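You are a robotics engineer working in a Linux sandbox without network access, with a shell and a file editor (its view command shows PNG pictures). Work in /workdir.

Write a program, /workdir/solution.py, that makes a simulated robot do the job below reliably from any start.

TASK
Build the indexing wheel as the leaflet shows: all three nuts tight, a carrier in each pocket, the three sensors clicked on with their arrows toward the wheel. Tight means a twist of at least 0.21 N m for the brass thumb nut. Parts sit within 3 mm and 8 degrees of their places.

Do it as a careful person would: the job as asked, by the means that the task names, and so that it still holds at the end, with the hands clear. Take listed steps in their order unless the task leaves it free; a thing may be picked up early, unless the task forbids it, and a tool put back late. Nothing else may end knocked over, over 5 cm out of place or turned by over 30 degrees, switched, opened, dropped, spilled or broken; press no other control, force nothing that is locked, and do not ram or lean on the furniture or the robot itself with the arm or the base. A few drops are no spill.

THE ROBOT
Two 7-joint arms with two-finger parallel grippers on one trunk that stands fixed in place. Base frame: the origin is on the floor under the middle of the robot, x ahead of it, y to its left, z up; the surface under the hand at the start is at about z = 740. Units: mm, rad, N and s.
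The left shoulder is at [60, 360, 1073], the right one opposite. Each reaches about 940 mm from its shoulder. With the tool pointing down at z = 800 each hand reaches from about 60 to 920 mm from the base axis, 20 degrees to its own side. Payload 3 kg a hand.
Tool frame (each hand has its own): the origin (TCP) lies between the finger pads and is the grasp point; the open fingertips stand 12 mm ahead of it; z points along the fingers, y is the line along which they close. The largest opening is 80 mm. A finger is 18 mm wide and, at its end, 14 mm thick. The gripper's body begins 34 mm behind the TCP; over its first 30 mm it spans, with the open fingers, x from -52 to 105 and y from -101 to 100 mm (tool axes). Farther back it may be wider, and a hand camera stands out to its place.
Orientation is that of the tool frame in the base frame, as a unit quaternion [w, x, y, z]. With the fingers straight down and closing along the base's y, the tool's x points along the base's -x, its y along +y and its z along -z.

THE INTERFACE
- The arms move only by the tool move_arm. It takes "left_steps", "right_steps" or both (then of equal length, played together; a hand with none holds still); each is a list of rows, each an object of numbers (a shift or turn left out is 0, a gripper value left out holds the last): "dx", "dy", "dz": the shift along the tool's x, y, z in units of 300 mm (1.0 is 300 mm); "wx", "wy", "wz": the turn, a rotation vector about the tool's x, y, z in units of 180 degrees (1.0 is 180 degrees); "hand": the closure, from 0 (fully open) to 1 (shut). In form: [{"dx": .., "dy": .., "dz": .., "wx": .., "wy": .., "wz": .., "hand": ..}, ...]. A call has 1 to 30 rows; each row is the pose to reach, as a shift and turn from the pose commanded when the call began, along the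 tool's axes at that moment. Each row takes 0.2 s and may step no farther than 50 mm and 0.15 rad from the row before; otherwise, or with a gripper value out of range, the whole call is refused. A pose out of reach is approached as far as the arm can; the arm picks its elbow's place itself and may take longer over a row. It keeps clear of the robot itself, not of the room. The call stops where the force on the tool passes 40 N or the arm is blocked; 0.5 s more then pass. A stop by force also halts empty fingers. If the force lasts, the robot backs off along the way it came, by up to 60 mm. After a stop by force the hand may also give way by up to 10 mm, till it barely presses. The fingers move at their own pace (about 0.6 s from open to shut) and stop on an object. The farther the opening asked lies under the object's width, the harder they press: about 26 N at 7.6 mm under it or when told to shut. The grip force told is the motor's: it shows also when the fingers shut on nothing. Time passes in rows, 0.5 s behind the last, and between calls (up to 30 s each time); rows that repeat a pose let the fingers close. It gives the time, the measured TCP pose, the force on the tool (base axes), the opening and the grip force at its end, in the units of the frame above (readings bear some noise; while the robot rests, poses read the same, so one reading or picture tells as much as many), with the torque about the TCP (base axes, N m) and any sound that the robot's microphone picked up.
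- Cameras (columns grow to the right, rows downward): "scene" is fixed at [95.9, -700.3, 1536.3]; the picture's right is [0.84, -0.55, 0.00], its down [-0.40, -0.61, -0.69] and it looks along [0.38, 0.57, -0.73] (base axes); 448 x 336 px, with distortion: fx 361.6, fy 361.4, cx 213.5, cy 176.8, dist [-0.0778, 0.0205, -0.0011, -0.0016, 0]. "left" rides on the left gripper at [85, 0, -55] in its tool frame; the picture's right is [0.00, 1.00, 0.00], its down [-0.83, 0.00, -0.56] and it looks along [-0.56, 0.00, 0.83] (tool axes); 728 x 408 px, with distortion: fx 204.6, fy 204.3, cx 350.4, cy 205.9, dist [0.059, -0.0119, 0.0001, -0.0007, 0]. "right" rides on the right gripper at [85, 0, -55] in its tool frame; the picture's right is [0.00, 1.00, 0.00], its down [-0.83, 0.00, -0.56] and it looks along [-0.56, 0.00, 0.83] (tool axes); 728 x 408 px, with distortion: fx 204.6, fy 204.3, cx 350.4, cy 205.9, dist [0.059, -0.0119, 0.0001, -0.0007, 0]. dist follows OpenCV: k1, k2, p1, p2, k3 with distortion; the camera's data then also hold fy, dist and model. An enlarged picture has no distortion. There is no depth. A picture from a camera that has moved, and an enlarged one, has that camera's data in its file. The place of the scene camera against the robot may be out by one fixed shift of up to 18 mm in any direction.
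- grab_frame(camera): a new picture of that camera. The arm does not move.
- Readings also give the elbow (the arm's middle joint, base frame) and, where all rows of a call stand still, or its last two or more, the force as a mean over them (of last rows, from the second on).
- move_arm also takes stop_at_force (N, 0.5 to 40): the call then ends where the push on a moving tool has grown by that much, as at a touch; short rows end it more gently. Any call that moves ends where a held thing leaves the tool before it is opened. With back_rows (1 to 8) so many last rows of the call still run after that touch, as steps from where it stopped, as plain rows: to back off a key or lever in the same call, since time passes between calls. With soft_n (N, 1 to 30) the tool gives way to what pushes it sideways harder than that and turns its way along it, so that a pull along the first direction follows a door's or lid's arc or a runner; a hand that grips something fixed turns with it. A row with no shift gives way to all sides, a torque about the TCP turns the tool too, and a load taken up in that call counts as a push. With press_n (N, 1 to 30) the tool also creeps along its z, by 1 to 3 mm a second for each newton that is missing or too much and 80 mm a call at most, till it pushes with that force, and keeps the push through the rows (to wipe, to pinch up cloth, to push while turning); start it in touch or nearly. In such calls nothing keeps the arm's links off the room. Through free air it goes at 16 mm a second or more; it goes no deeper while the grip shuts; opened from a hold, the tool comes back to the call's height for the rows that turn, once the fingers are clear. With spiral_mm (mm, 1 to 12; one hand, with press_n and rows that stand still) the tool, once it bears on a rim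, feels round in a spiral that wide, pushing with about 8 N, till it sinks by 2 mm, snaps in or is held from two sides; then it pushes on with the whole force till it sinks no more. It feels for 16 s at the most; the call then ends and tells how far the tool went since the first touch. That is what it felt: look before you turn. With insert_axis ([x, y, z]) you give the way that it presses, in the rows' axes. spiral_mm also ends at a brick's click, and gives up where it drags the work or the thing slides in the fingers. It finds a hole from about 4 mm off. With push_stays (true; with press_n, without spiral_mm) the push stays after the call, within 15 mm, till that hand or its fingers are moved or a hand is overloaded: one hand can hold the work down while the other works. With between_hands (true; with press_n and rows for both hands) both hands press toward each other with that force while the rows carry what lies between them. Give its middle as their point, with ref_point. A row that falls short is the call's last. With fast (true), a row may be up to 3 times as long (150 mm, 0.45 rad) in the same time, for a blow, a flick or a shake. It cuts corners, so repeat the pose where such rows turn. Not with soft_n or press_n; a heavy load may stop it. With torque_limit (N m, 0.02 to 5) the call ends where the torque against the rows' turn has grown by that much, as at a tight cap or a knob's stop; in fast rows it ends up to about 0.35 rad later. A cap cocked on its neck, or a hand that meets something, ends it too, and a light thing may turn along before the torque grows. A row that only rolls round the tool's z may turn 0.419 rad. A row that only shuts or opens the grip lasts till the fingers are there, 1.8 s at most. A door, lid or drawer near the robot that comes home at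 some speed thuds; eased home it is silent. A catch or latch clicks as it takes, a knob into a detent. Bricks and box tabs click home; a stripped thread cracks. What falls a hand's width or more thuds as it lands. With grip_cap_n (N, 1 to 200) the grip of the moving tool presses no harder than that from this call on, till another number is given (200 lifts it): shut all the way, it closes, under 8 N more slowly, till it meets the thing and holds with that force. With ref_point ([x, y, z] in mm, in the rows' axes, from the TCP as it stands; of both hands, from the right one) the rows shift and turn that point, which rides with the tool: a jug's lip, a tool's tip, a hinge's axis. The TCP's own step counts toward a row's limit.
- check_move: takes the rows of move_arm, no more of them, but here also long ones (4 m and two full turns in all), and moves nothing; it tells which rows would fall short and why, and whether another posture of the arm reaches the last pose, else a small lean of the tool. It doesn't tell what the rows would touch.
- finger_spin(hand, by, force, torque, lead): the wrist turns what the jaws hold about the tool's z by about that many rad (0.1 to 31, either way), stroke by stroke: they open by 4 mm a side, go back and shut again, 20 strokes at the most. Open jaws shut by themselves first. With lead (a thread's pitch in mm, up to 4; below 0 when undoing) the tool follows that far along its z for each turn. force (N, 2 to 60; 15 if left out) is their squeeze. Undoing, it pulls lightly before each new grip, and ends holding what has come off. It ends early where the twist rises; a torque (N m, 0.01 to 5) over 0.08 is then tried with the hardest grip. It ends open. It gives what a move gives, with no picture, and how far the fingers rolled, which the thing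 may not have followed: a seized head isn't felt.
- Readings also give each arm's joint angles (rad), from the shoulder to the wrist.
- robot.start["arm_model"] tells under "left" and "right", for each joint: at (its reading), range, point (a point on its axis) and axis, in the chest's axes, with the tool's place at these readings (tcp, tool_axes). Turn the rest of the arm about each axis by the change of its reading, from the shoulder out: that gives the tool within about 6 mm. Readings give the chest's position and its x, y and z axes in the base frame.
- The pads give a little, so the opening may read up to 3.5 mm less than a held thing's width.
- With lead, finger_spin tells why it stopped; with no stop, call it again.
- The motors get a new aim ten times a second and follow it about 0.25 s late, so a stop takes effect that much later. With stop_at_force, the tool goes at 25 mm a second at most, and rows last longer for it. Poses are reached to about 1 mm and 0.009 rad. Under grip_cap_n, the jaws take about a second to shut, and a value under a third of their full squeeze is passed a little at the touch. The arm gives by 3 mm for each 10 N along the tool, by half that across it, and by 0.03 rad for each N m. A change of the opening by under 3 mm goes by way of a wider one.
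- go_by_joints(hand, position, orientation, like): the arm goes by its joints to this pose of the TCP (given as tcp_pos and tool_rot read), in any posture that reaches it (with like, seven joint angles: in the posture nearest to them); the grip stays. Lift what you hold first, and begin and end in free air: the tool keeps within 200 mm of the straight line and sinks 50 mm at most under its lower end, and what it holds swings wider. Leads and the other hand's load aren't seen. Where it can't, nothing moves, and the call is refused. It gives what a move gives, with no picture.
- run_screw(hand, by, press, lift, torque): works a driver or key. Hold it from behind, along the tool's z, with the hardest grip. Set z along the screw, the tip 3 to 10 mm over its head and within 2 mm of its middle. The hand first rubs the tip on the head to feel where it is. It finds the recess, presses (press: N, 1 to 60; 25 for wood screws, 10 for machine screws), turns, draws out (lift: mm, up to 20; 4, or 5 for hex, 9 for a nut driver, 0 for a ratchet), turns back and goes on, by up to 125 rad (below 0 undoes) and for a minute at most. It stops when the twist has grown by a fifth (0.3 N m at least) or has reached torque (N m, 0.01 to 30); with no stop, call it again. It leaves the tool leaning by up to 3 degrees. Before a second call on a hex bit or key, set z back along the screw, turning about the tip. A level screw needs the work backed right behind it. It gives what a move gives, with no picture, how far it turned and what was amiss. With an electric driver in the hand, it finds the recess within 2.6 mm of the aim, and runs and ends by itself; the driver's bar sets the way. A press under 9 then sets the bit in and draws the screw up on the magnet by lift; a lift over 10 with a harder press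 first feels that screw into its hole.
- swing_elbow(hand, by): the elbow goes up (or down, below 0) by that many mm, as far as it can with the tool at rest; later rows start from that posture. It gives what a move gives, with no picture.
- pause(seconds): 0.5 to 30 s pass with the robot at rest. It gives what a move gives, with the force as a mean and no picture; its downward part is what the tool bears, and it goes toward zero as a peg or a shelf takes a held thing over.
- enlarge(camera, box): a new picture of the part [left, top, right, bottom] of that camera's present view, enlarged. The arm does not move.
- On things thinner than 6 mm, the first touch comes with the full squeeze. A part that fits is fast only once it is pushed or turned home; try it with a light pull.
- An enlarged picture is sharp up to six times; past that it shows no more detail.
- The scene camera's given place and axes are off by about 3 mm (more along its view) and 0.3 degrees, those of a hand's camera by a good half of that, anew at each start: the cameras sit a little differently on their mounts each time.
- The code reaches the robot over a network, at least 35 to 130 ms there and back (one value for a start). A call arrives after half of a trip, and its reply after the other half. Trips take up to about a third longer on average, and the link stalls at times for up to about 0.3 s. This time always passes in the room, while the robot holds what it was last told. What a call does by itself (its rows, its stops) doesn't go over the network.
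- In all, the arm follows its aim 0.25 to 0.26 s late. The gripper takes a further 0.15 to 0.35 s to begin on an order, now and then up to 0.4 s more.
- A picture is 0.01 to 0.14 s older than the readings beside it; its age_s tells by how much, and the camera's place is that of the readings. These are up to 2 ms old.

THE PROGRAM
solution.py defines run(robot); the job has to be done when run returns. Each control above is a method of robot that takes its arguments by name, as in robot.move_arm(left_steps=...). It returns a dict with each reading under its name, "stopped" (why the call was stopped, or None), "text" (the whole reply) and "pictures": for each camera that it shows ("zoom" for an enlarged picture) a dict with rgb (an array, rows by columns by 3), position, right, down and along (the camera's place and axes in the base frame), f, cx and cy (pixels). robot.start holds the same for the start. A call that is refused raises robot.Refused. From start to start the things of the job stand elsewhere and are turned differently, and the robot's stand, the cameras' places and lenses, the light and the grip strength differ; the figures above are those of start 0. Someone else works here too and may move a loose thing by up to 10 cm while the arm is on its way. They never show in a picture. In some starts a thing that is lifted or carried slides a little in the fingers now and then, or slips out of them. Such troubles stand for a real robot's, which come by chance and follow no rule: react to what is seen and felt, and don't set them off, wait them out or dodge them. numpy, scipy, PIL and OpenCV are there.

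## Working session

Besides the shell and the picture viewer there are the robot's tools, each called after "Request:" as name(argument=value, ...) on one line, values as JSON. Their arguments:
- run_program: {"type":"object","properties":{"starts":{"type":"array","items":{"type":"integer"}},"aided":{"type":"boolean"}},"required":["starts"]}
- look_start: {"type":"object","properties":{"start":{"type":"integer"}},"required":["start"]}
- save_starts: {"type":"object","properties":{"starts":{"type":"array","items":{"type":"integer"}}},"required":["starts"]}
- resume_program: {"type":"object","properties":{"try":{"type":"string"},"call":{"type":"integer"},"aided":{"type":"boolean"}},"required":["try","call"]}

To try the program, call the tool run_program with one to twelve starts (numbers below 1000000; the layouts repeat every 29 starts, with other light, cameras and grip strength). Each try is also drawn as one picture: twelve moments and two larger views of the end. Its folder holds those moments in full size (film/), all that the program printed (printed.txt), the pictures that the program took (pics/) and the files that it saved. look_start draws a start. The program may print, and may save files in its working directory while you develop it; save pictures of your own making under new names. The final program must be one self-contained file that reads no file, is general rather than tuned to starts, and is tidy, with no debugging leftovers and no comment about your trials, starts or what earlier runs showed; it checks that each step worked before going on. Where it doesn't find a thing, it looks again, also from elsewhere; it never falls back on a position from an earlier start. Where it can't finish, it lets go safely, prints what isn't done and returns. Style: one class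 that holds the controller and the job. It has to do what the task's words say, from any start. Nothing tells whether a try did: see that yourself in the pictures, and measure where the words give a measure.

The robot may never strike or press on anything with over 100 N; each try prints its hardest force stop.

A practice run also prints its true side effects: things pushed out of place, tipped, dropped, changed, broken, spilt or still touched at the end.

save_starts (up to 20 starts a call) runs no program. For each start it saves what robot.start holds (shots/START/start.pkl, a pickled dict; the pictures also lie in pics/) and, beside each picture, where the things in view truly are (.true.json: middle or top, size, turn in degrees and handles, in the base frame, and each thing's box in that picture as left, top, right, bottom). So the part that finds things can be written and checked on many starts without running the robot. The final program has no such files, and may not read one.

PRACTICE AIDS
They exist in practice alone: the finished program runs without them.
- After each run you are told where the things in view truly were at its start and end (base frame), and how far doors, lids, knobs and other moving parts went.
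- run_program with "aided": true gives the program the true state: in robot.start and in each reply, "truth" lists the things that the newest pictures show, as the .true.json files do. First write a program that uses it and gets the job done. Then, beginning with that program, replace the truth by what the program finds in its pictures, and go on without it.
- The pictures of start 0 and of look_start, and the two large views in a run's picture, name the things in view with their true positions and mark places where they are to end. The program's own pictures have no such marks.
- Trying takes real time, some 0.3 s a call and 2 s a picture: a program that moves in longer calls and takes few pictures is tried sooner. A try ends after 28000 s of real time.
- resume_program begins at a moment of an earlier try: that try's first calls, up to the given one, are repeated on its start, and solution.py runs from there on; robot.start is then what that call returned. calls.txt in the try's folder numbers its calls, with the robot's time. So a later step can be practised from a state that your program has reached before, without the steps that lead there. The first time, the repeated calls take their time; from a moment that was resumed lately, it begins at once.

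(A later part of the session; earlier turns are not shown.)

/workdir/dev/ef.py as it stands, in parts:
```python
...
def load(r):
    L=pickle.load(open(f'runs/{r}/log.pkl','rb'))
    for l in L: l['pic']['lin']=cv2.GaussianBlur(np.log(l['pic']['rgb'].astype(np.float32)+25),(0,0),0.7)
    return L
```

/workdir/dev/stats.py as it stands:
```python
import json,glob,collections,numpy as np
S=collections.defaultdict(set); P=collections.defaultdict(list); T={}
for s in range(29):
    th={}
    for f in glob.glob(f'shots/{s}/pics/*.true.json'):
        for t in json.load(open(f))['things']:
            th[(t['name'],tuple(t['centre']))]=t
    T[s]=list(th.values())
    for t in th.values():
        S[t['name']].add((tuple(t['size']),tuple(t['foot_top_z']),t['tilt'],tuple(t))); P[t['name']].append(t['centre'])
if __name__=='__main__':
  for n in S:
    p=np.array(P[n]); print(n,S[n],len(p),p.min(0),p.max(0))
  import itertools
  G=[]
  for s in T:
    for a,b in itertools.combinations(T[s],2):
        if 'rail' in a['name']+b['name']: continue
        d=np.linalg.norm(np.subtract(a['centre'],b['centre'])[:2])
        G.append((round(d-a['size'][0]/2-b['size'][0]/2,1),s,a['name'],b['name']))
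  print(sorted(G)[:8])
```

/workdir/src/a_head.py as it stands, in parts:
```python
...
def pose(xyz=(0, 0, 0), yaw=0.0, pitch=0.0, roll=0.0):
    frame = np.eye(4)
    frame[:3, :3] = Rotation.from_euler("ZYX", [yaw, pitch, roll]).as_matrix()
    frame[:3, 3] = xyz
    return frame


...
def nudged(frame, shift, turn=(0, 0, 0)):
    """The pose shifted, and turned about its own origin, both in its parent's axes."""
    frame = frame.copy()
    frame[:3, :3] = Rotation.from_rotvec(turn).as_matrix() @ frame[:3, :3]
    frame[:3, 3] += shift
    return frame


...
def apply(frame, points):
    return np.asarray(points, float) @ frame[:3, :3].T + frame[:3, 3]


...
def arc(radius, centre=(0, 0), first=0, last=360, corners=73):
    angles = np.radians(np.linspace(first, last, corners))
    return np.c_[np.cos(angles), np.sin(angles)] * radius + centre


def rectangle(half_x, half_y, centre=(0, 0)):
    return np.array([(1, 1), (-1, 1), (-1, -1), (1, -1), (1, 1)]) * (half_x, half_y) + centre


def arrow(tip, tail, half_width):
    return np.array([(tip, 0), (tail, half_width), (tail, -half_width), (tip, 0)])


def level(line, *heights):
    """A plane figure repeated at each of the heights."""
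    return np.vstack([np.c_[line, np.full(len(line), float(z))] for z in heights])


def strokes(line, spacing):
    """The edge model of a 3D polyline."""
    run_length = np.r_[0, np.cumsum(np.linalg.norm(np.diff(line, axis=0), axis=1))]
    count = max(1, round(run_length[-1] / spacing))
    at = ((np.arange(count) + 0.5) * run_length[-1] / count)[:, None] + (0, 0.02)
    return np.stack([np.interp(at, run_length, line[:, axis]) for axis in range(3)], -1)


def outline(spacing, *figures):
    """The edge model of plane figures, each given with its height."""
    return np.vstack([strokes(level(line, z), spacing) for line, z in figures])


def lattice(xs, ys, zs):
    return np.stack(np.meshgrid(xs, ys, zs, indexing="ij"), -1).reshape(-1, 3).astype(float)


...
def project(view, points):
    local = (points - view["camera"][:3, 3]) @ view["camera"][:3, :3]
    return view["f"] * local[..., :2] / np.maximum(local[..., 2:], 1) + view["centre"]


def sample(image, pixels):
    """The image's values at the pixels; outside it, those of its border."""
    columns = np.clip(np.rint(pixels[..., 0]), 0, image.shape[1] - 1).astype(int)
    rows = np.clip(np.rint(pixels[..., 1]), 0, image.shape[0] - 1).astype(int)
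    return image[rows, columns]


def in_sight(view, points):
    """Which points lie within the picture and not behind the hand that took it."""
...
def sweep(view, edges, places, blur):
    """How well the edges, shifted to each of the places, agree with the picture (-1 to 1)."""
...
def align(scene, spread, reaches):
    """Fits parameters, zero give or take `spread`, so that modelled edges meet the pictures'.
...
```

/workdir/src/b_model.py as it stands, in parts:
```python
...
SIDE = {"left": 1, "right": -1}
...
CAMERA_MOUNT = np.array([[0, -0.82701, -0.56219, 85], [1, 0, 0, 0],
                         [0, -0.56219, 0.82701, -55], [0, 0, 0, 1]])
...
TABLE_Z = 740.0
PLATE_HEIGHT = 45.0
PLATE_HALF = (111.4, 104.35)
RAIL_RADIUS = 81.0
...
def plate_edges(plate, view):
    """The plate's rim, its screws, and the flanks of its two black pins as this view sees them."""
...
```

Request:
run_program(starts=[0,7,10,12,14,20], aided=true)

```text
start 0: the program ran to its end; ended at 68 s after 61 calls; force stops 0; side effects: none; picture: runs/009_start0/film.png
truly, at the start (base frame, mm): white spacer middle [320.0, 278.0, 748.0], turned 74.0 degrees; white spacer middle [399.0, 444.0, 748.0], turned 84.0 degrees; white spacer middle [341.0, -154.0, 748.0], turned 139.0 degrees; white spacer middle [279.0, 319.0, 748.0], turned 119.0 degrees; curved guide rail middle [430.0, -167.0, 745.0], turned 139.0 degrees; curved guide rail middle [420.0, 260.0, 745.0], turned -176.0 degrees; green thrust ring middle [291.0, -59.0, 745.0], turned 26.0 degrees; purple star wheel middle [521.0, 226.0, 748.0], turned 175.0 degrees; purple star wheel middle [526.0, 417.0, 748.0], turned 37.0 degrees; steel clamp collar middle [398.0, 365.0, 744.0], turned -117.0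 degrees; white test carrier middle [457.0, -285.0, 763.0], turned 7.0 degrees; white test carrier middle [340.0, -414.0, 763.0], turned -157.0 degrees; white test carrier middle [664.0, -369.0, 763.0], turned -152.0 degrees; white test carrier middle [510.0, -437.0, 763.0], turned -42.0 degrees; brass thumb nut middle [303.0, -224.0, 748.0], turned -178.0 degrees; brass thumb nut middle [318.0, 209.0, 748.0], turned -79.0 degrees
truly, at the end (base frame, mm): white spacer middle [320.0, 278.0, 748.0], turned 74.0 degrees; white spacer middle [399.0, 444.0, 748.0], turned 84.0 degrees; white spacer middle [341.0, -154.0, 748.0], turned 139.0 degrees; white spacer middle [279.0, 319.0, 748.0], turned 119.0 degrees; curved guide rail middle [430.0, -167.0, 745.0], turned 139.0 degrees; curved guide rail middle [420.0, 260.0, 745.0], turned -176.0 degrees; green thrust ring middle [291.0, -59.0, 745.0], turned 26.0 degrees; purple star wheel middle [521.0, 226.0, 748.0], turned 175.0 degrees; purple star wheel middle [526.0, 417.0, 748.0], turned 37.0 degrees; steel clamp collar middle [398.0, 365.0, 744.0], turned -117.0 degrees; white test carrier middle [457.0, -285.0, 763.0], turned 7.0 degrees; white test carrier middle [340.0, -414.0, 763.0], turned -157.0 degrees; white test carrier middle [664.0, -369.0, 763.0], turned -152.0 degrees; white test carrier middle [510.0, -437.0, 763.0], turned -42.0 degrees; brass thumb nut middle [303.0, -224.0, 748.0], turned -178.0 degrees; brass thumb nut middle [318.0, 209.0, 748.0], turned -79.0 degrees
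[449.  18. 785.] 0.81 103

start 7: the program ran to its end; ended at 71 s after 61 calls; force stops 0; side effects: none; picture: runs/009_start7/film.png
truly, at the start (base frame, mm): white spacer middle [602.0, -300.0, 748.0], turned 21.0 degrees; white spacer middle [485.0, 244.0, 748.0], turned 141.0 degrees; white spacer middle [353.0, -184.0, 748.0], turned -2.0 degrees; white spacer middle [348.0, -116.0, 748.0], turned 41.0 degrees; curved guide rail middle [456.0, -174.0, 745.0], turned -75.0 degrees; curved guide rail middle [398.0, 302.0, 745.0], turned -173.0 degrees; green thrust ring middle [369.0, 166.0, 745.0], turned 152.0 degrees; purple star wheel middle [595.0, 210.0, 748.0], turned -70.0 degrees; purple star wheel middle [566.0, 424.0, 748.0], turned 148.0 degrees; steel clamp collar middle [379.0, 441.0, 744.0], turned -65.0 degrees; white test carrier middle [297.0, -137.0, 763.0], turned 165.0 degrees; white test carrier middle [410.0, -454.0, 763.0], turned 120.0 degrees; white test carrier middle [601.0, -200.0, 763.0], turned -15.0 degrees; white test carrier middle [479.0, -249.0, 763.0], turned -89.0 degrees; brass thumb nut middle [300.0, -363.0, 748.0], turned -172.0 degrees; brass thumb nut middle [292.0, 359.0, 748.0], turned -91.0 degrees
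truly, at the end (base frame, mm): white spacer middle [602.0, -300.0, 748.0], turned 21.0 degrees; white spacer middle [485.0, 244.0, 748.0], turned 141.0 degrees; white spacer middle [353.0, -184.0, 748.0], turned -2.0 degrees; white spacer middle [348.0, -116.0, 748.0], turned 41.0 degrees; curved guide rail middle [456.0, -174.0, 745.0], turned -75.0 degrees; curved guide rail middle [398.0, 302.0, 745.0], turned -173.0 degrees; green thrust ring middle [369.0, 166.0, 745.0], turned 152.0 degrees; purple star wheel middle [595.0, 210.0, 748.0], turned -70.0 degrees; purple star wheel middle [566.0, 424.0, 748.0], turned 148.0 degrees; steel clamp collar middle [379.0, 441.0, 744.0], turned -65.0 degrees; white test carrier middle [297.0, -137.0, 763.0], turned 165.0 degrees; white test carrier middle [410.0, -454.0, 763.0], turned 120.0 degrees; white test carrier middle [601.0, -200.0, 763.0], turned -15.0 degrees; white test carrier middle [479.0, -249.0, 763.0], turned -89.0 degrees; brass thumb nut middle [300.0, -363.0, 748.0], turned -172.0 degrees; brass thumb nut middle [292.0, 359.0, 748.0], turned -91.0 degrees
[500.  21. 785.] 0.88 97

start 10: the program ran to its end; ended at 69 s after 61 calls; force stops 0; side effects: none; picture: runs/009_start10/film.png
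truly, at the start (base frame, mm): white spacer middle [433.0, -246.0, 748.0], turned 113.0 degrees; white spacer middle [343.0, 87.0, 748.0], turned -110.0 degrees; white spacer middle [373.0, -284.0, 748.0], turned 12.0 degrees; white spacer middle [287.0, 55.0, 748.0], turned -59.0 degrees; curved guide rail middle [662.0, -103.0, 745.0], turned -172.0 degrees; curved guide rail middle [449.0, 256.0, 745.0], turned 2.0 degrees; green thrust ring middle [364.0, 290.0, 745.0], turned 3.0 degrees; purple star wheel middle [582.0, 242.0, 748.0], turned 22.0 degrees; purple star wheel middle [511.0, 402.0, 748.0], turned 86.0 degrees; steel clamp collar middle [700.0, 310.0, 744.0], turned -63.0 degrees; white test carrier middle [302.0, -144.0, 763.0], turned -71.0 degrees; white test carrier middle [611.0, -291.0, 763.0], turned -34.0 degrees; white test carrier middle [415.0, -165.0, 763.0], turned -161.0 degrees; white test carrier middle [579.0, -197.0, 763.0], turned 66.0 degrees; brass thumb nut middle [378.0, -360.0, 748.0], turned -97.0 degrees; brass thumb nut middle [355.0, 174.0, 748.0], turned 81.0 degrees
truly, at the end (base frame, mm): white spacer middle [433.0, -246.0, 748.0], turned 113.0 degrees; white spacer middle [343.0, 87.0, 748.0], turned -110.0 degrees; white spacer middle [373.0, -284.0, 748.0], turned 12.0 degrees; white spacer middle [287.0, 55.0, 748.0], turned -59.0 degrees; curved guide rail middle [662.0, -103.0, 745.0], turned -172.0 degrees; curved guide rail middle [449.0, 256.0, 745.0], turned 2.0 degrees; green thrust ring middle [364.0, 290.0, 745.0], turned 3.0 degrees; purple star wheel middle [582.0, 242.0, 748.0], turned 22.0 degrees; purple star wheel middle [511.0, 402.0, 748.0], turned 86.0 degrees; steel clamp collar middle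 [700.0, 310.0, 744.0], turned -63.0 degrees; white test carrier middle [302.0, -144.0, 763.0], turned -71.0 degrees; white test carrier middle [611.0, -291.0, 763.0], turned -34.0 degrees; white test carrier middle [415.0, -165.0, 763.0], turned -161.0 degrees; white test carrier middle [579.0, -197.0, 763.0], turned 66.0 degrees; brass thumb nut middle [378.0, -360.0, 748.0], turned -97.0 degrees; brass thumb nut middle [355.0, 174.0, 748.0], turned 81.0 degrees
[500.  21. 785.] 0.82 108

start 12: the program ran to its end; ended at 71 s after 61 calls; force stops 0; side effects: none; picture: runs/009_start12/film.png
truly, at the start (base frame, mm): white spacer middle [438.0, 123.0, 748.0], turned 9.0 degrees; white spacer middle [599.0, 352.0, 748.0], turned 26.0 degrees; white spacer middle [639.0, -150.0, 748.0], turned 71.0 degrees; white spacer middle [515.0, 269.0, 748.0], turned -57.0 degrees; curved guide rail middle [397.0, 15.0, 745.0], turned -112.0 degrees; curved guide rail middle [476.0, 176.0, 745.0], turned 95.0 degrees; green thrust ring middle [492.0, 475.0, 745.0], turned -58.0 degrees; purple star wheel middle [691.0, 264.0, 748.0], turned -97.0 degrees; purple star wheel middle [771.0, 406.0, 748.0], turned 11.0 degrees; steel clamp collar middle [404.0, 315.0, 744.0], turned -128.0 degrees; white test carrier middle [411.0, -127.0, 763.0], turned 109.0 degrees; white test carrier middle [532.0, -342.0, 763.0], turned -178.0 degrees; white test carrier middle [736.0, -160.0, 763.0], turned -40.0 degrees; white test carrier middle [466.0, -413.0, 763.0], turned 32.0 degrees; brass thumb nut middle [478.0, -236.0, 748.0], turned -32.0 degrees; brass thumb nut middle [406.0, 252.0, 748.0], turned -145.0 degrees
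truly, at the end (base frame, mm): white spacer middle [438.0, 123.0, 748.0], turned 9.0 degrees; white spacer middle [599.0, 352.0, 748.0], turned 26.0 degrees; white spacer middle [639.0, -150.0, 748.0], turned 71.0 degrees; white spacer middle [515.0, 269.0, 748.0], turned -57.0 degrees; curved guide rail middle [397.0, 15.0, 745.0], turned -112.0 degrees; curved guide rail middle [476.0, 176.0, 745.0], turned 95.0 degrees; green thrust ring middle [492.0, 475.0, 745.0], turned -58.0 degrees; purple star wheel middle [691.0, 264.0, 748.0], turned -97.0 degrees; purple star wheel middle [771.0, 406.0, 748.0], turned 11.0 degrees; steel clamp collar middle [404.0, 315.0, 744.0], turned -128.0 degrees; white test carrier middle [411.0, -127.0, 763.0], turned 109.0 degrees; white test carrier middle [532.0, -342.0, 763.0], turned -178.0 degrees; white test carrier middle [736.0, -160.0, 763.0], turned -40.0 degrees; white test carrier middle [466.0, -413.0, 763.0], turned 32.0 degrees; brass thumb nut middle [478.0, -236.0, 748.0], turned -32.0 degrees; brass thumb nut middle [406.0, 252.0, 748.0], turned -145.0 degrees
[596.  18. 785.] 0.74 105

start 14: the program ran to its end; ended at 75 s after 61 calls; force stops 0; side effects: none; picture: runs/009_start14/film.png
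truly, at the start (base frame, mm): white spacer middle [420.0, -329.0, 748.0], turned -56.0 degrees; white spacer middle [443.0, 281.0, 748.0], turned 62.0 degrees; white spacer middle [676.0, -255.0, 748.0], turned 154.0 degrees; white spacer middle [587.0, 305.0, 748.0], turned 68.0 degrees; curved guide rail middle [824.0, -253.0, 745.0], turned -71.0 degrees; curved guide rail middle [543.0, 183.0, 745.0], turned 85.0 degrees; green thrust ring middle [456.0, 360.0, 745.0], turned 164.0 degrees; purple star wheel middle [697.0, 212.0, 748.0], turned -74.0 degrees; purple star wheel middle [659.0, 410.0, 748.0], turned -92.0 degrees; steel clamp collar middle [514.0, 462.0, 744.0], turned 56.0 degrees; white test carrier middle [516.0, -277.0, 763.0], turned 135.0 degrees; white test carrier middle [723.0, -200.0, 763.0], turned -82.0 degrees; white test carrier middle [609.0, -321.0, 763.0], turned 146.0 degrees; white test carrier middle [607.0, -169.0, 763.0], turned 33.0 degrees; brass thumb nut middle [442.0, -179.0, 748.0], turned 44.0 degrees; brass thumb nut middle [406.0, 145.0, 748.0], turned -108.0 degrees
truly, at the end (base frame, mm): white spacer middle [420.0, -329.0, 748.0], turned -56.0 degrees; white spacer middle [443.0, 281.0, 748.0], turned 62.0 degrees; white spacer middle [676.0, -255.0, 748.0], turned 154.0 degrees; white spacer middle [587.0, 305.0, 748.0], turned 68.0 degrees; curved guide rail middle [824.0, -253.0, 745.0], turned -71.0 degrees; curved guide rail middle [543.0, 183.0, 745.0], turned 85.0 degrees; green thrust ring middle [456.0, 360.0, 745.0], turned 164.0 degrees; purple star wheel middle [697.0, 212.0, 748.0], turned -74.0 degrees; purple star wheel middle [659.0, 410.0, 748.0], turned -92.0 degrees; steel clamp collar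 middle [514.0, 462.0, 744.0], turned 56.0 degrees; white test carrier middle [516.0, -277.0, 763.0], turned 135.0 degrees; white test carrier middle [723.0, -200.0, 763.0], turned -82.0 degrees; white test carrier middle [609.0, -321.0, 763.0], turned 146.0 degrees; white test carrier middle [607.0, -169.0, 763.0], turned 33.0 degrees; brass thumb nut middle [442.0, -179.0, 748.0], turned 44.0 degrees; brass thumb nut middle [406.0, 145.0, 748.0], turned -108.0 degrees
[599.  18. 785.] 0.86 108

start 20: the program ran to its end; ended at 69 s after 61 calls; force stops 0; side effects: none; picture: runs/009_start20/film.png
truly, at the start (base frame, mm): white spacer middle [395.0, 51.0, 748.0], turned -31.0 degrees; white spacer middle [356.0, 299.0, 748.0], turned -26.0 degrees; white spacer middle [480.0, -197.0, 748.0], turned 42.0 degrees; white spacer middle [377.0, -79.0, 748.0], turned 41.0 degrees; curved guide rail middle [488.0, -134.0, 745.0], turned 94.0 degrees; curved guide rail middle [394.0, 141.0, 745.0], turned -177.0 degrees; green thrust ring middle [449.0, 283.0, 745.0], turned 100.0 degrees; purple star wheel middle [635.0, 238.0, 748.0], turned -57.0 degrees; purple star wheel middle [703.0, 420.0, 748.0], turned 16.0 degrees; steel clamp collar middle [491.0, 376.0, 744.0], turned -135.0 degrees; white test carrier middle [844.0, -321.0, 763.0], turned -152.0 degrees; white test carrier middle [541.0, -318.0, 763.0], turned 162.0 degrees; white test carrier middle [690.0, -153.0, 763.0], turned -9.0 degrees; white test carrier middle [598.0, -173.0, 763.0], turned -120.0 degrees; brass thumb nut middle [362.0, -173.0, 748.0], turned -49.0 degrees; brass thumb nut middle [461.0, 171.0, 748.0], turned -177.0 degrees
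truly, at the end (base frame, mm): white spacer middle [395.0, 51.0, 748.0], turned -31.0 degrees; white spacer middle [356.0, 299.0, 748.0], turned -26.0 degrees; white spacer middle [480.0, -197.0, 748.0], turned 42.0 degrees; white spacer middle [377.0, -79.0, 748.0], turned 41.0 degrees; curved guide rail middle [488.0, -134.0, 745.0], turned 94.0 degrees; curved guide rail middle [394.0, 141.0, 745.0], turned -177.0 degrees; green thrust ring middle [449.0, 283.0, 745.0], turned 100.0 degrees; purple star wheel middle [635.0, 238.0, 748.0], turned -57.0 degrees; purple star wheel middle [703.0, 420.0, 748.0], turned 16.0 degrees; steel clamp collar middle [491.0, 376.0, 744.0], turned -135.0 degrees; white test carrier middle [844.0, -321.0, 763.0], turned -152.0 degrees; white test carrier middle [541.0, -318.0, 763.0], turned 162.0 degrees; white test carrier middle [690.0, -153.0, 763.0], turned -9.0 degrees; white test carrier middle [598.0, -173.0, 763.0], turned -120.0 degrees; brass thumb nut middle [362.0, -173.0, 748.0], turned -49.0 degrees; brass thumb nut middle [461.0, 171.0, 748.0], turned -177.0 degrees
[548.  18. 785.] 0.82 98
```

```bash
ls /workdir/runs
```

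```text
002_start1
004_start1
005_start1
006_start1
007_start1
008_start19
009_start0
009_start10
009_start12
009_start14
009_start20
009_start7
```

```bash
cd /workdir; cat > dev/s1.py <<'E'
import sys,pickle,time; sys.path.insert(0,'.'); sys.path.insert(0,'dev')
exec(open('src/a_head.py').read()+open('src/b_model.py').read())
np.set_printoptions(precision=2,suppress=True,linewidth=170)
def mkview(l,mount=CAMERA_MOUNT,off=None):
    p=l['pic']; C=np.eye(4); C[:3,:3]=Rotation.from_matrix(np.stack([p['right'],p['down'],p['along']],1)).as_matrix(); C[:3,3]=p['position']
    T=C@np.linalg.inv(CAMERA_MOUNT); d=T[:3,3]-l['tool'][:3,3]
    T[:3,3]-=d if off is None else off
    return dict(camera=T@mount,tool=T,f=p['f'],centre=np.array([p['cx'],p['cy']]),opening=l['opening'],rgb=p['rgb'],d=d,log=cv2.GaussianBlur(np.log(p['rgb']+np.float32(25)),(0,0),.7))
def cal(V,P):
    def scene(x):
        pl=nudged(P,x[:3],(0,0,x[3])); m=nudged(CAMERA_MOUNT,x[4:7],x[7:])
        vs=[dict(v,camera=v['tool']@m) for v in V]
        return [(v,plate_edges(pl,v)) for v in vs]
    x,q=align(scene,[5,5,5,.03,3,3,3,.006,.006,.006],(14,10,7,5,3,2,2))
    return nudged(P,x[:3],(0,0,x[3])),nudged(CAMERA_MOUNT,x[4:7],x[7:]),x,q
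PX={0:450,7:500,10:500,12:600,14:600,20:550}
if __name__=='__main__':
  out={}
  for s in PX:
    L=pickle.load(open(f'runs/009_start{s}/log.pkl','rb'))
    for h in SIDE:
        C=[l for l in L if l['tag']=='cal' and l['hand']==h]
        D=np.array([mkview(l)['d'] for l in C])
        print(s,h,'d',D.mean(0),D.std(0),'settle',np.abs([l['later'][:3,3]-l['tool'][:3,3] for l in C]).max(0))
        for off in (None,D.mean(0)):
            V=[mkview(l,off=off) for l in C]
            P,m,x,q=cal(V,pose((PX[s]-2,18,785)))
            r=[]
            for v in V:
                v['camera']=v['tool']@m
                r.append(align(lambda y:[(v,plate_edges(nudged(P,y[:3],(0,0,y[3])),v))],[3,3,3,.02],(3,2,2))[0]*[1,1,1,100])
            print('   ',P[:3,3],round(x[3]*100,2),x[4:7],x[7:]*1000,round(q,2),'sd',np.std(r,0))
        out[s,h]=(P,m,D.mean(0))
  pickle.dump(out,open('dev/cal009.pkl','wb'))
E
python3 dev/s1.py; python3 - <<'E'
import pickle,cv2,numpy as np
L=pickle.load(open('/workdir/runs/009_start10/log.pkl','rb'))
ims=[cv2.resize(l['pic']['rgb'][:,:,::-1],(546,306),interpolation=cv2.INTER_AREA) for l in L if l['tag']!='cal']+[cv2.resize(L[1]['pic']['rgb'][:,:,::-1],(546,306))]
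cv2.imwrite('/workdir/v/a.png',np.vstack([np.hstack(ims[i*3:i*3+3]) for i in range(4)]))
for l in L[7:12]+L[18:]: print(l['q'])
E
```

```text
0 left d [-0.79  0.18  0.08] [0.24 0.2  0.09] settle [0.2 0.2 0.2]
    [450.16  19.9  785.45] 0.04 [-2.15  1.51  1.81] [ 1.18 -2.97  3.41] 0.98 sd [0.11 0.15 0.17 0.07]
    [450.25  19.93 785.51] -0.14 [-2.2   1.39  1.7 ] [-0.4  -2.43  4.82] 0.97 sd [0.21 0.17 0.16 0.06]
0 right d [1.49 0.2  0.2 ] [0.26 0.18 0.21] settle [0.8 0.8 0.5]
    [450.24  19.91 785.62] 0.02 [-2.24  1.53 -0.37] [-2.01  2.99 -2.09] 0.95 sd [0.14 0.09 0.14 0.06]
    [450.23  19.92 785.73] 0.08 [-2.23  1.28 -0.5 ] [-3.1   3.39 -3.27] 0.94 sd [0.17 0.11 0.17 0.06]
7 left d [-0.48 -0.31 -0.05] [0.14 0.24 0.2 ] settle [0.4 0.9 0.4]
    [500.05  19.96 786.08] 0.45 [ 1.    1.31 -3.14] [ 2.81 -0.12 -2.54] 0.98 sd [0.11 0.13 0.08 0.04]
    [500.05  19.98 785.4 ] 0.43 [ 0.71  1.28 -2.5 ] [ 3.14  0.19 -2.15] 0.98 sd [0.14 0.07 0.2  0.04]
7 right d [0.5  0.94 0.43] [0.15 0.12 0.15] settle [0.2 0.4 0.3]
    [500.3   19.84 785.74] 0.19 [ 1.26 -1.72 -1.92] [-0.24 -0.51  0.91] 0.98 sd [0.09 0.1  0.19 0.03]
    [500.31  19.84 785.31] 0.0 [ 1.23 -1.79 -1.44] [-1.08 -0.79  2.35] 0.98 sd [0.09 0.11 0.13 0.03]
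10 left d [ 0.56 -0.48  0.14] [0.11 0.13 0.11] settle [0.2 0.3 0.2]
    [500.04  19.83 785.58] 0.07 [-1.99 -0.38 -0.98] [ 0.08 -0.31  3.44] 0.98 sd [0.07 0.11 0.16 0.03]
    [500.06  19.86 785.65] 0.05 [-1.92 -0.31 -1.07] [ 0.04 -0.15  3.77] 0.97 sd [0.11 0.09 0.14 0.03]
10 right d [-1.4   0.56  0.31] [0.24 0.12 0.29] settle [0.1 0.3 0.3]
    [500.04  19.87 785.5 ] -0.12 [-0.93 -0.84  0.79] [-1.15  0.92 -0.13] 0.97 sd [0.09 0.13 0.24 0.06]
    [499.98  19.87 785.94] 0.03 [-0.85 -0.72  0.32] [-0.67  1.16 -1.35] 0.97 sd [0.06 0.06 0.16 0.06]
12 left d [-0.82 -0.11  0.08] [0.13 0.16 0.25] settle [0.2 0.2 0.3]
    [600.18  19.57 785.69] 0.27 [-1.25  0.92 -1.03] [6.03 0.96 0.63] 0.98 sd [0.09 0.09 0.18 0.05]
    [600.15  19.52 785.72] 0.12 [-1.32  0.76 -1.07] [5.07 0.92 1.77] 0.99 sd [0.07 0.13 0.15 0.05]
12 right d [1.55 0.29 0.48] [0.15 0.24 0.29] settle [0.1 0.2 0.3]
    [600.36  19.27 785.86] 0.08 [-0.6  -0.14 -2.14] [-3.25  1.55  2.41] 0.95 sd [0.09 0.15 0.22 0.08]
    [600.39  19.38 785.64] 0.17 [-0.97 -0.21 -1.95] [-2.97  1.8   1.48] 0.96 sd [0.05 0.06 0.17 0.08]
14 left d [-0.48  0.65  0.19] [0.23 0.13 0.39] settle [0.1 0.4 1. ]
    [600.01  20.03 786.41] -0.04 [-1.08  2.73 -1.06] [0.24 0.44 2.91] 0.97 sd [0.14 0.08 0.26 0.06]
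    [599.97  20.01 785.9 ] 0.15 [-1.27  2.92 -0.56] [2.18 0.41 1.42] 0.98 sd [0.16 0.09 0.16 0.05]
14 right d [ 0.95 -1.19  0.26] [0.24 0.35 0.18] settle [0.2 0.5 0.2]
    [599.79  19.96 786.45] 0.04 [ 0.96  0.48 -3.7 ] [-2.36  2.79 -0.36] 0.94 sd [0.15 0.18 0.12 0.08]
    [599.77  20.06 785.74] -0.3 [ 0.84  0.68 -2.93] [-3.27  1.92  2.87] 0.96 sd [0.09 0.08 0.09 0.08]
20 left d [ 0.55 -0.34  0.03] [0.12 0.12 0.18] settle [0.3 0.2 0.5]
    [550.21  19.76 785.41] -0.06 [-1.21  0.48  0.62] [ 0.37  1.03 -0.21] 0.96 sd [0.08 0.05 0.24 0.09]
    [550.2   19.78 785.23] -0.17 [-1.34  0.54  0.78] [0.24 1.38 1.05] 0.95 sd [0.16 0.18 0.27 0.08]
20 right d [-1.27  0.43  0.41] [0.17 0.18 0.09] settle [0.2 1.  0.4]
    [550.25  19.72 786.32] -0.2 [-1.61 -0.57 -0.35] [-4.83 -0.67  1.04] 0.97 sd [0.11 0.1  0.15 0.12]
    [550.28  19.76 785.82] -0.09 [-1.72 -0.42  0.15] [-3.84 -0.78  0.07] 0.96 sd [0.09 0.14 0.18 0.12]
[0.429, -0.003, 0.394, 2.21, 0.244, 1.152, 0.698]
[0.195, -0.291, 0.11, 2.484, 0.127, 1.239, 0.236]
[0.138, 0.112, 0.065, 2.018, 0.052, 1.312, 0.18]
[0.105, 0.618, 0.035, 1.265, 0.017, 1.552, 0.133]
[0.072, 0.792, 0.021, 0.969, 0.014, 1.674, 0.093]
[0.342, 0.773, 0.183, 1.051, 0.021, 1.593, 0.496]
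[0.024, 0.805, 0.07, 0.948, -0.026, 1.686, 0.08]
[0.03, 0.396, 0.087, 1.62, -0.003, 1.422, 0.117]
[0.063, -0.026, 0.127, 2.201, 0.059, 1.265, 0.164]
[0.185, -0.412, 0.23, 2.576, 0.216, 1.253, 0.286]
```

View /workdir/v/a.png

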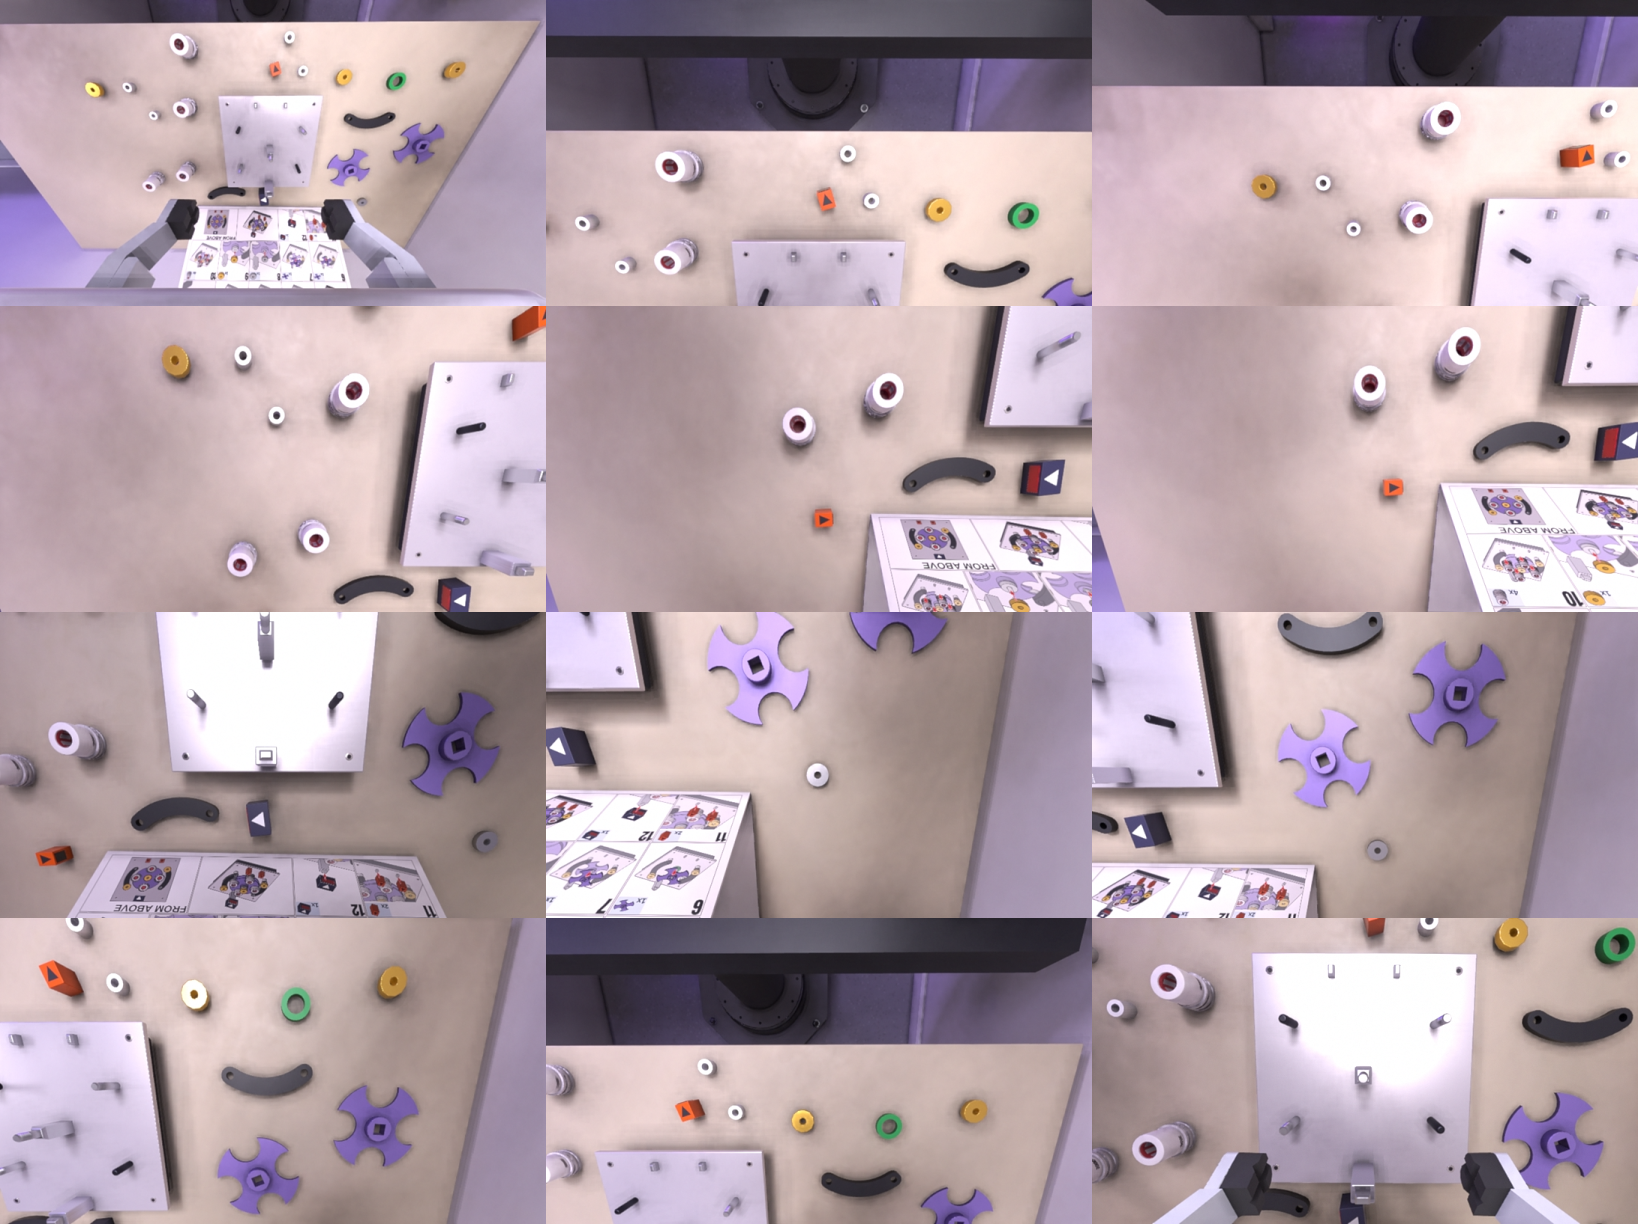

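```bash
cd /workdir; sed -i 's/^PLATE_HEIGHT = 45.0/PLATE_HEIGHT = 45.7/' src/b_model.py; cat > src/c_kinds.py <<'E'


def quartered(figure):
    return [apply(pose(yaw=k * np.pi / 2), level(figure, 0))[:, :2] for k in range(4)]


def round_kind(radius, bore, height, tone, count, fingertips, corners=73, solids=None):
    rim = arc(radius, corners=corners)
    return dict(
        count=count, tone=tone, height=height, fingertips=fingertips, period=0,
        edges=outline(radius / 6, (rim, height)) if bore is None else np.vstack(
            [outline(radius / 6, (rim, height)), outline(bore / 4, (arc(bore), height))]),
        face=level(arc((radius + bore) / 2, corners=9), height),
        solids=solids or [level(arc(radius, corners=25), 0, height)],
        grips=[((0, 0), yaw, 2 * radius) for yaw in np.radians(range(0, 360, 15))])


def sensor_kind(half_x, half_y, mark, tone, count):
    rim = rectangle(half_x, half_y)
    return dict(
        count=count, tone=tone, height=32, fingertips=16, period=360,
        edges=np.vstack([outline(half_y / 4, (rim, 31.8)), outline(1.5, (mark, 32.1))]),
        face=strokes(level(rectangle(half_x - 2, half_y - 2), 32), half_y)[:, 0],
        solids=[level(rim, 0, 32)],
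        grips=[((0, 0), k * np.pi / 2, 2 * (half_y, half_x)[k % 2]) for k in range(4)])


def rail_kind():
    centre = (-RAIL_RADIUS, 0)
    holes = arc(RAIL_RADIUS, centre, -35, 35, 2)
    rim = np.vstack([arc(RAIL_RADIUS + 10.95, centre, -35, 35), arc(10.85, holes[1], 35, 215),
                     arc(RAIL_RADIUS - 11, centre, 35, -35), arc(10.85, holes[0], 145, 325)])
    return dict(
        count=2, tone="dark", height=10, fingertips=1.5, period=360,
        edges=np.vstack([outline(4, (rim, 10))] + [outline(2, (arc(4.68, h), 10)) for h in holes]),
        face=level(arc(RAIL_RADIUS, centre, -27, 27, 9), 10),
        solids=[level(arc(11, spot, corners=13), 0, 10) for spot in arc(81, centre, -35, 35, 9)],
        grips=[((0, 0), yaw, 22) for yaw in (-np.pi / 2, np.pi / 2)])


def wheel_kind():
    tooth, pocket = arc(58, first=22, last=68), arc(21.35, (48, 0), 78, 282)
    disc = [(figure, 5) for figure in quartered(tooth) + quartered(pocket)]
    arms = quartered(np.vstack([arc(58, first=21, last=69, corners=8), (11, 11)]))
    return dict(
        count=2, tone="purple", height=17, fingertips=8, period=90,
        edges=np.vstack([outline(5, *disc), outline(1.8, (rectangle(7.3, 7.3), 17))]),
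        face=level(np.vstack(quartered(np.array([(22, 22), (34, 34)]))), 5),
        solids=[level(arc(16, corners=25), 0, 17)] + [level(arm, 0, 5) for arm in arms],
        grips=[((0, 0), yaw, 32) for yaw in np.radians(range(0, 360, 15))])


# Per kind of part: how many there are, its colour, height, the height at which the fingertips
# hold it, the turn in degrees after which it looks the same (0 if round), the edges and some
# spots of its top face, convex solids that make it up, and its grips (spot, yaw, width).
KINDS = {
    "spacer": round_kind(8.96, 4.65, 16, "plain", 4, 2.5),
    "rail": rail_kind(),
    "nut": dict(round_kind(14.9, 4.4, 16, "brass", 3, 4, corners=13, solids=[
        level(arc(15, corners=13), 5, 16), level(arc(8, corners=13), 0, 5)]),
        period=30, grips=[((0, 0), yaw, 29) for yaw in np.radians(range(15, 360, 30))]),
    "ring": round_kind(16.9, 10.4, 10, "green", 1, 2),
    "wheel": wheel_kind(),
    "collar": round_kind(13.95, 4.65, 8, "plain", 1, 1.5),
    "carrier": round_kind(15.9, 8.5, 46, "plain", 4, 34.5, solids=[
        level(arc(16, corners=25), 20, 46), level(arc(19, corners=25), 0, 20)]),
    "sensor": sensor_kind(10.9, 8.9, arrow(7.6, -5.9, 6.3), "orange", 2),
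    "scanner": sensor_kind(12.9, 19.9, arrow(9, -6, 9), "dark", 1),
}
E
cat > dev/s2.py <<'E'
from s1 import *
exec(open('src/c_kinds.py').read())
from stats import T
import collections
CAL=pickle.load(open('dev/cal009.pkl','rb'))
def views(s):
    L=pickle.load(open(f'runs/009_start{s}/log.pkl','rb'))
    return [mkview(l,CAL[s,l['hand']][1]) for l in L if l['tag'] in('survey','cal')]
def kind_of(n): return [k for k in KINDS if k in n][0]
def true_pose(t):
    k=kind_of(t['name']); P=pose((*t['centre'][:2],740),np.radians(t['yaw']))
    return P@pose((7.3,0,0)) if k=='rail' else P
if __name__=='__main__':
  S=collections.defaultdict(list)
  for s in PX:
    for v in views(s):
        med=np.median(v['log'].reshape(-1,3),0)
        for t in T[s]:
            k=kind_of(t['name']); P=true_pose(t); f=apply(P,KINDS[k]['face'])
            if not in_sight(v,f).all() or sweep(v,apply(P,KINDS[k]['edges']),lattice([-1,0,1],[-1,0,1],[0]),1.).max()<.6: continue
            c=np.median(sample(v['log'],project(v,f)),0)
            S[k].append([c[0]-c[1],c[2]-c[1],(c-med).mean()])
        S['table'].append([med[0]-med[1],med[2]-med[1],med.mean()])
  for k in S: print(k,len(S[k]),*np.percentile(S[k],[0,5,50,95,100],axis=0).T)
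E
python3 dev/s2.py
```

```text
spacer 191 [-0.04 -0.03  0.03  0.13  0.15] [-0.04 -0.01  0.03  0.1   0.18] [0.01 0.16 0.37 0.57 0.68]
rail 100 [-0.06 -0.04  0.05  0.11  0.13] [-0.03 -0.02  0.06  0.15  0.19] [-1.02 -0.96 -0.72 -0.31 -0.07]
wheel 67 [0.07 0.09 0.18 0.25 0.26] [0.28 0.32 0.4  0.48 0.49] [-0.37 -0.32 -0.19  0.24  0.35]
nut 67 [0.   0.   0.25 0.36 0.44] [-0.73 -0.68 -0.59  0.07  0.23] [-0.4  -0.38 -0.18  0.59  0.74]
table 132 [-0.01  0.01  0.1   0.18  0.2 ] [-0.13 -0.09 -0.02  0.04  0.09] [4.64 4.77 5.03 5.33 5.47]
ring 41 [-0.83 -0.8  -0.64 -0.38 -0.34] [-0.53 -0.51 -0.43 -0.28 -0.27] [-0.7  -0.63 -0.36 -0.16 -0.08]
collar 22 [-0.07 -0.04  0.06  0.12  0.13] [-0.03 -0.02  0.07  0.12  0.16] [-0.33 -0.3  -0.06  0.39  0.4 ]
carrier 110 [-0.02 -0.    0.05  0.15  0.16] [-0.01  0.    0.06  0.12  0.15] [0.05 0.12 0.3  0.44 0.5 ]
```

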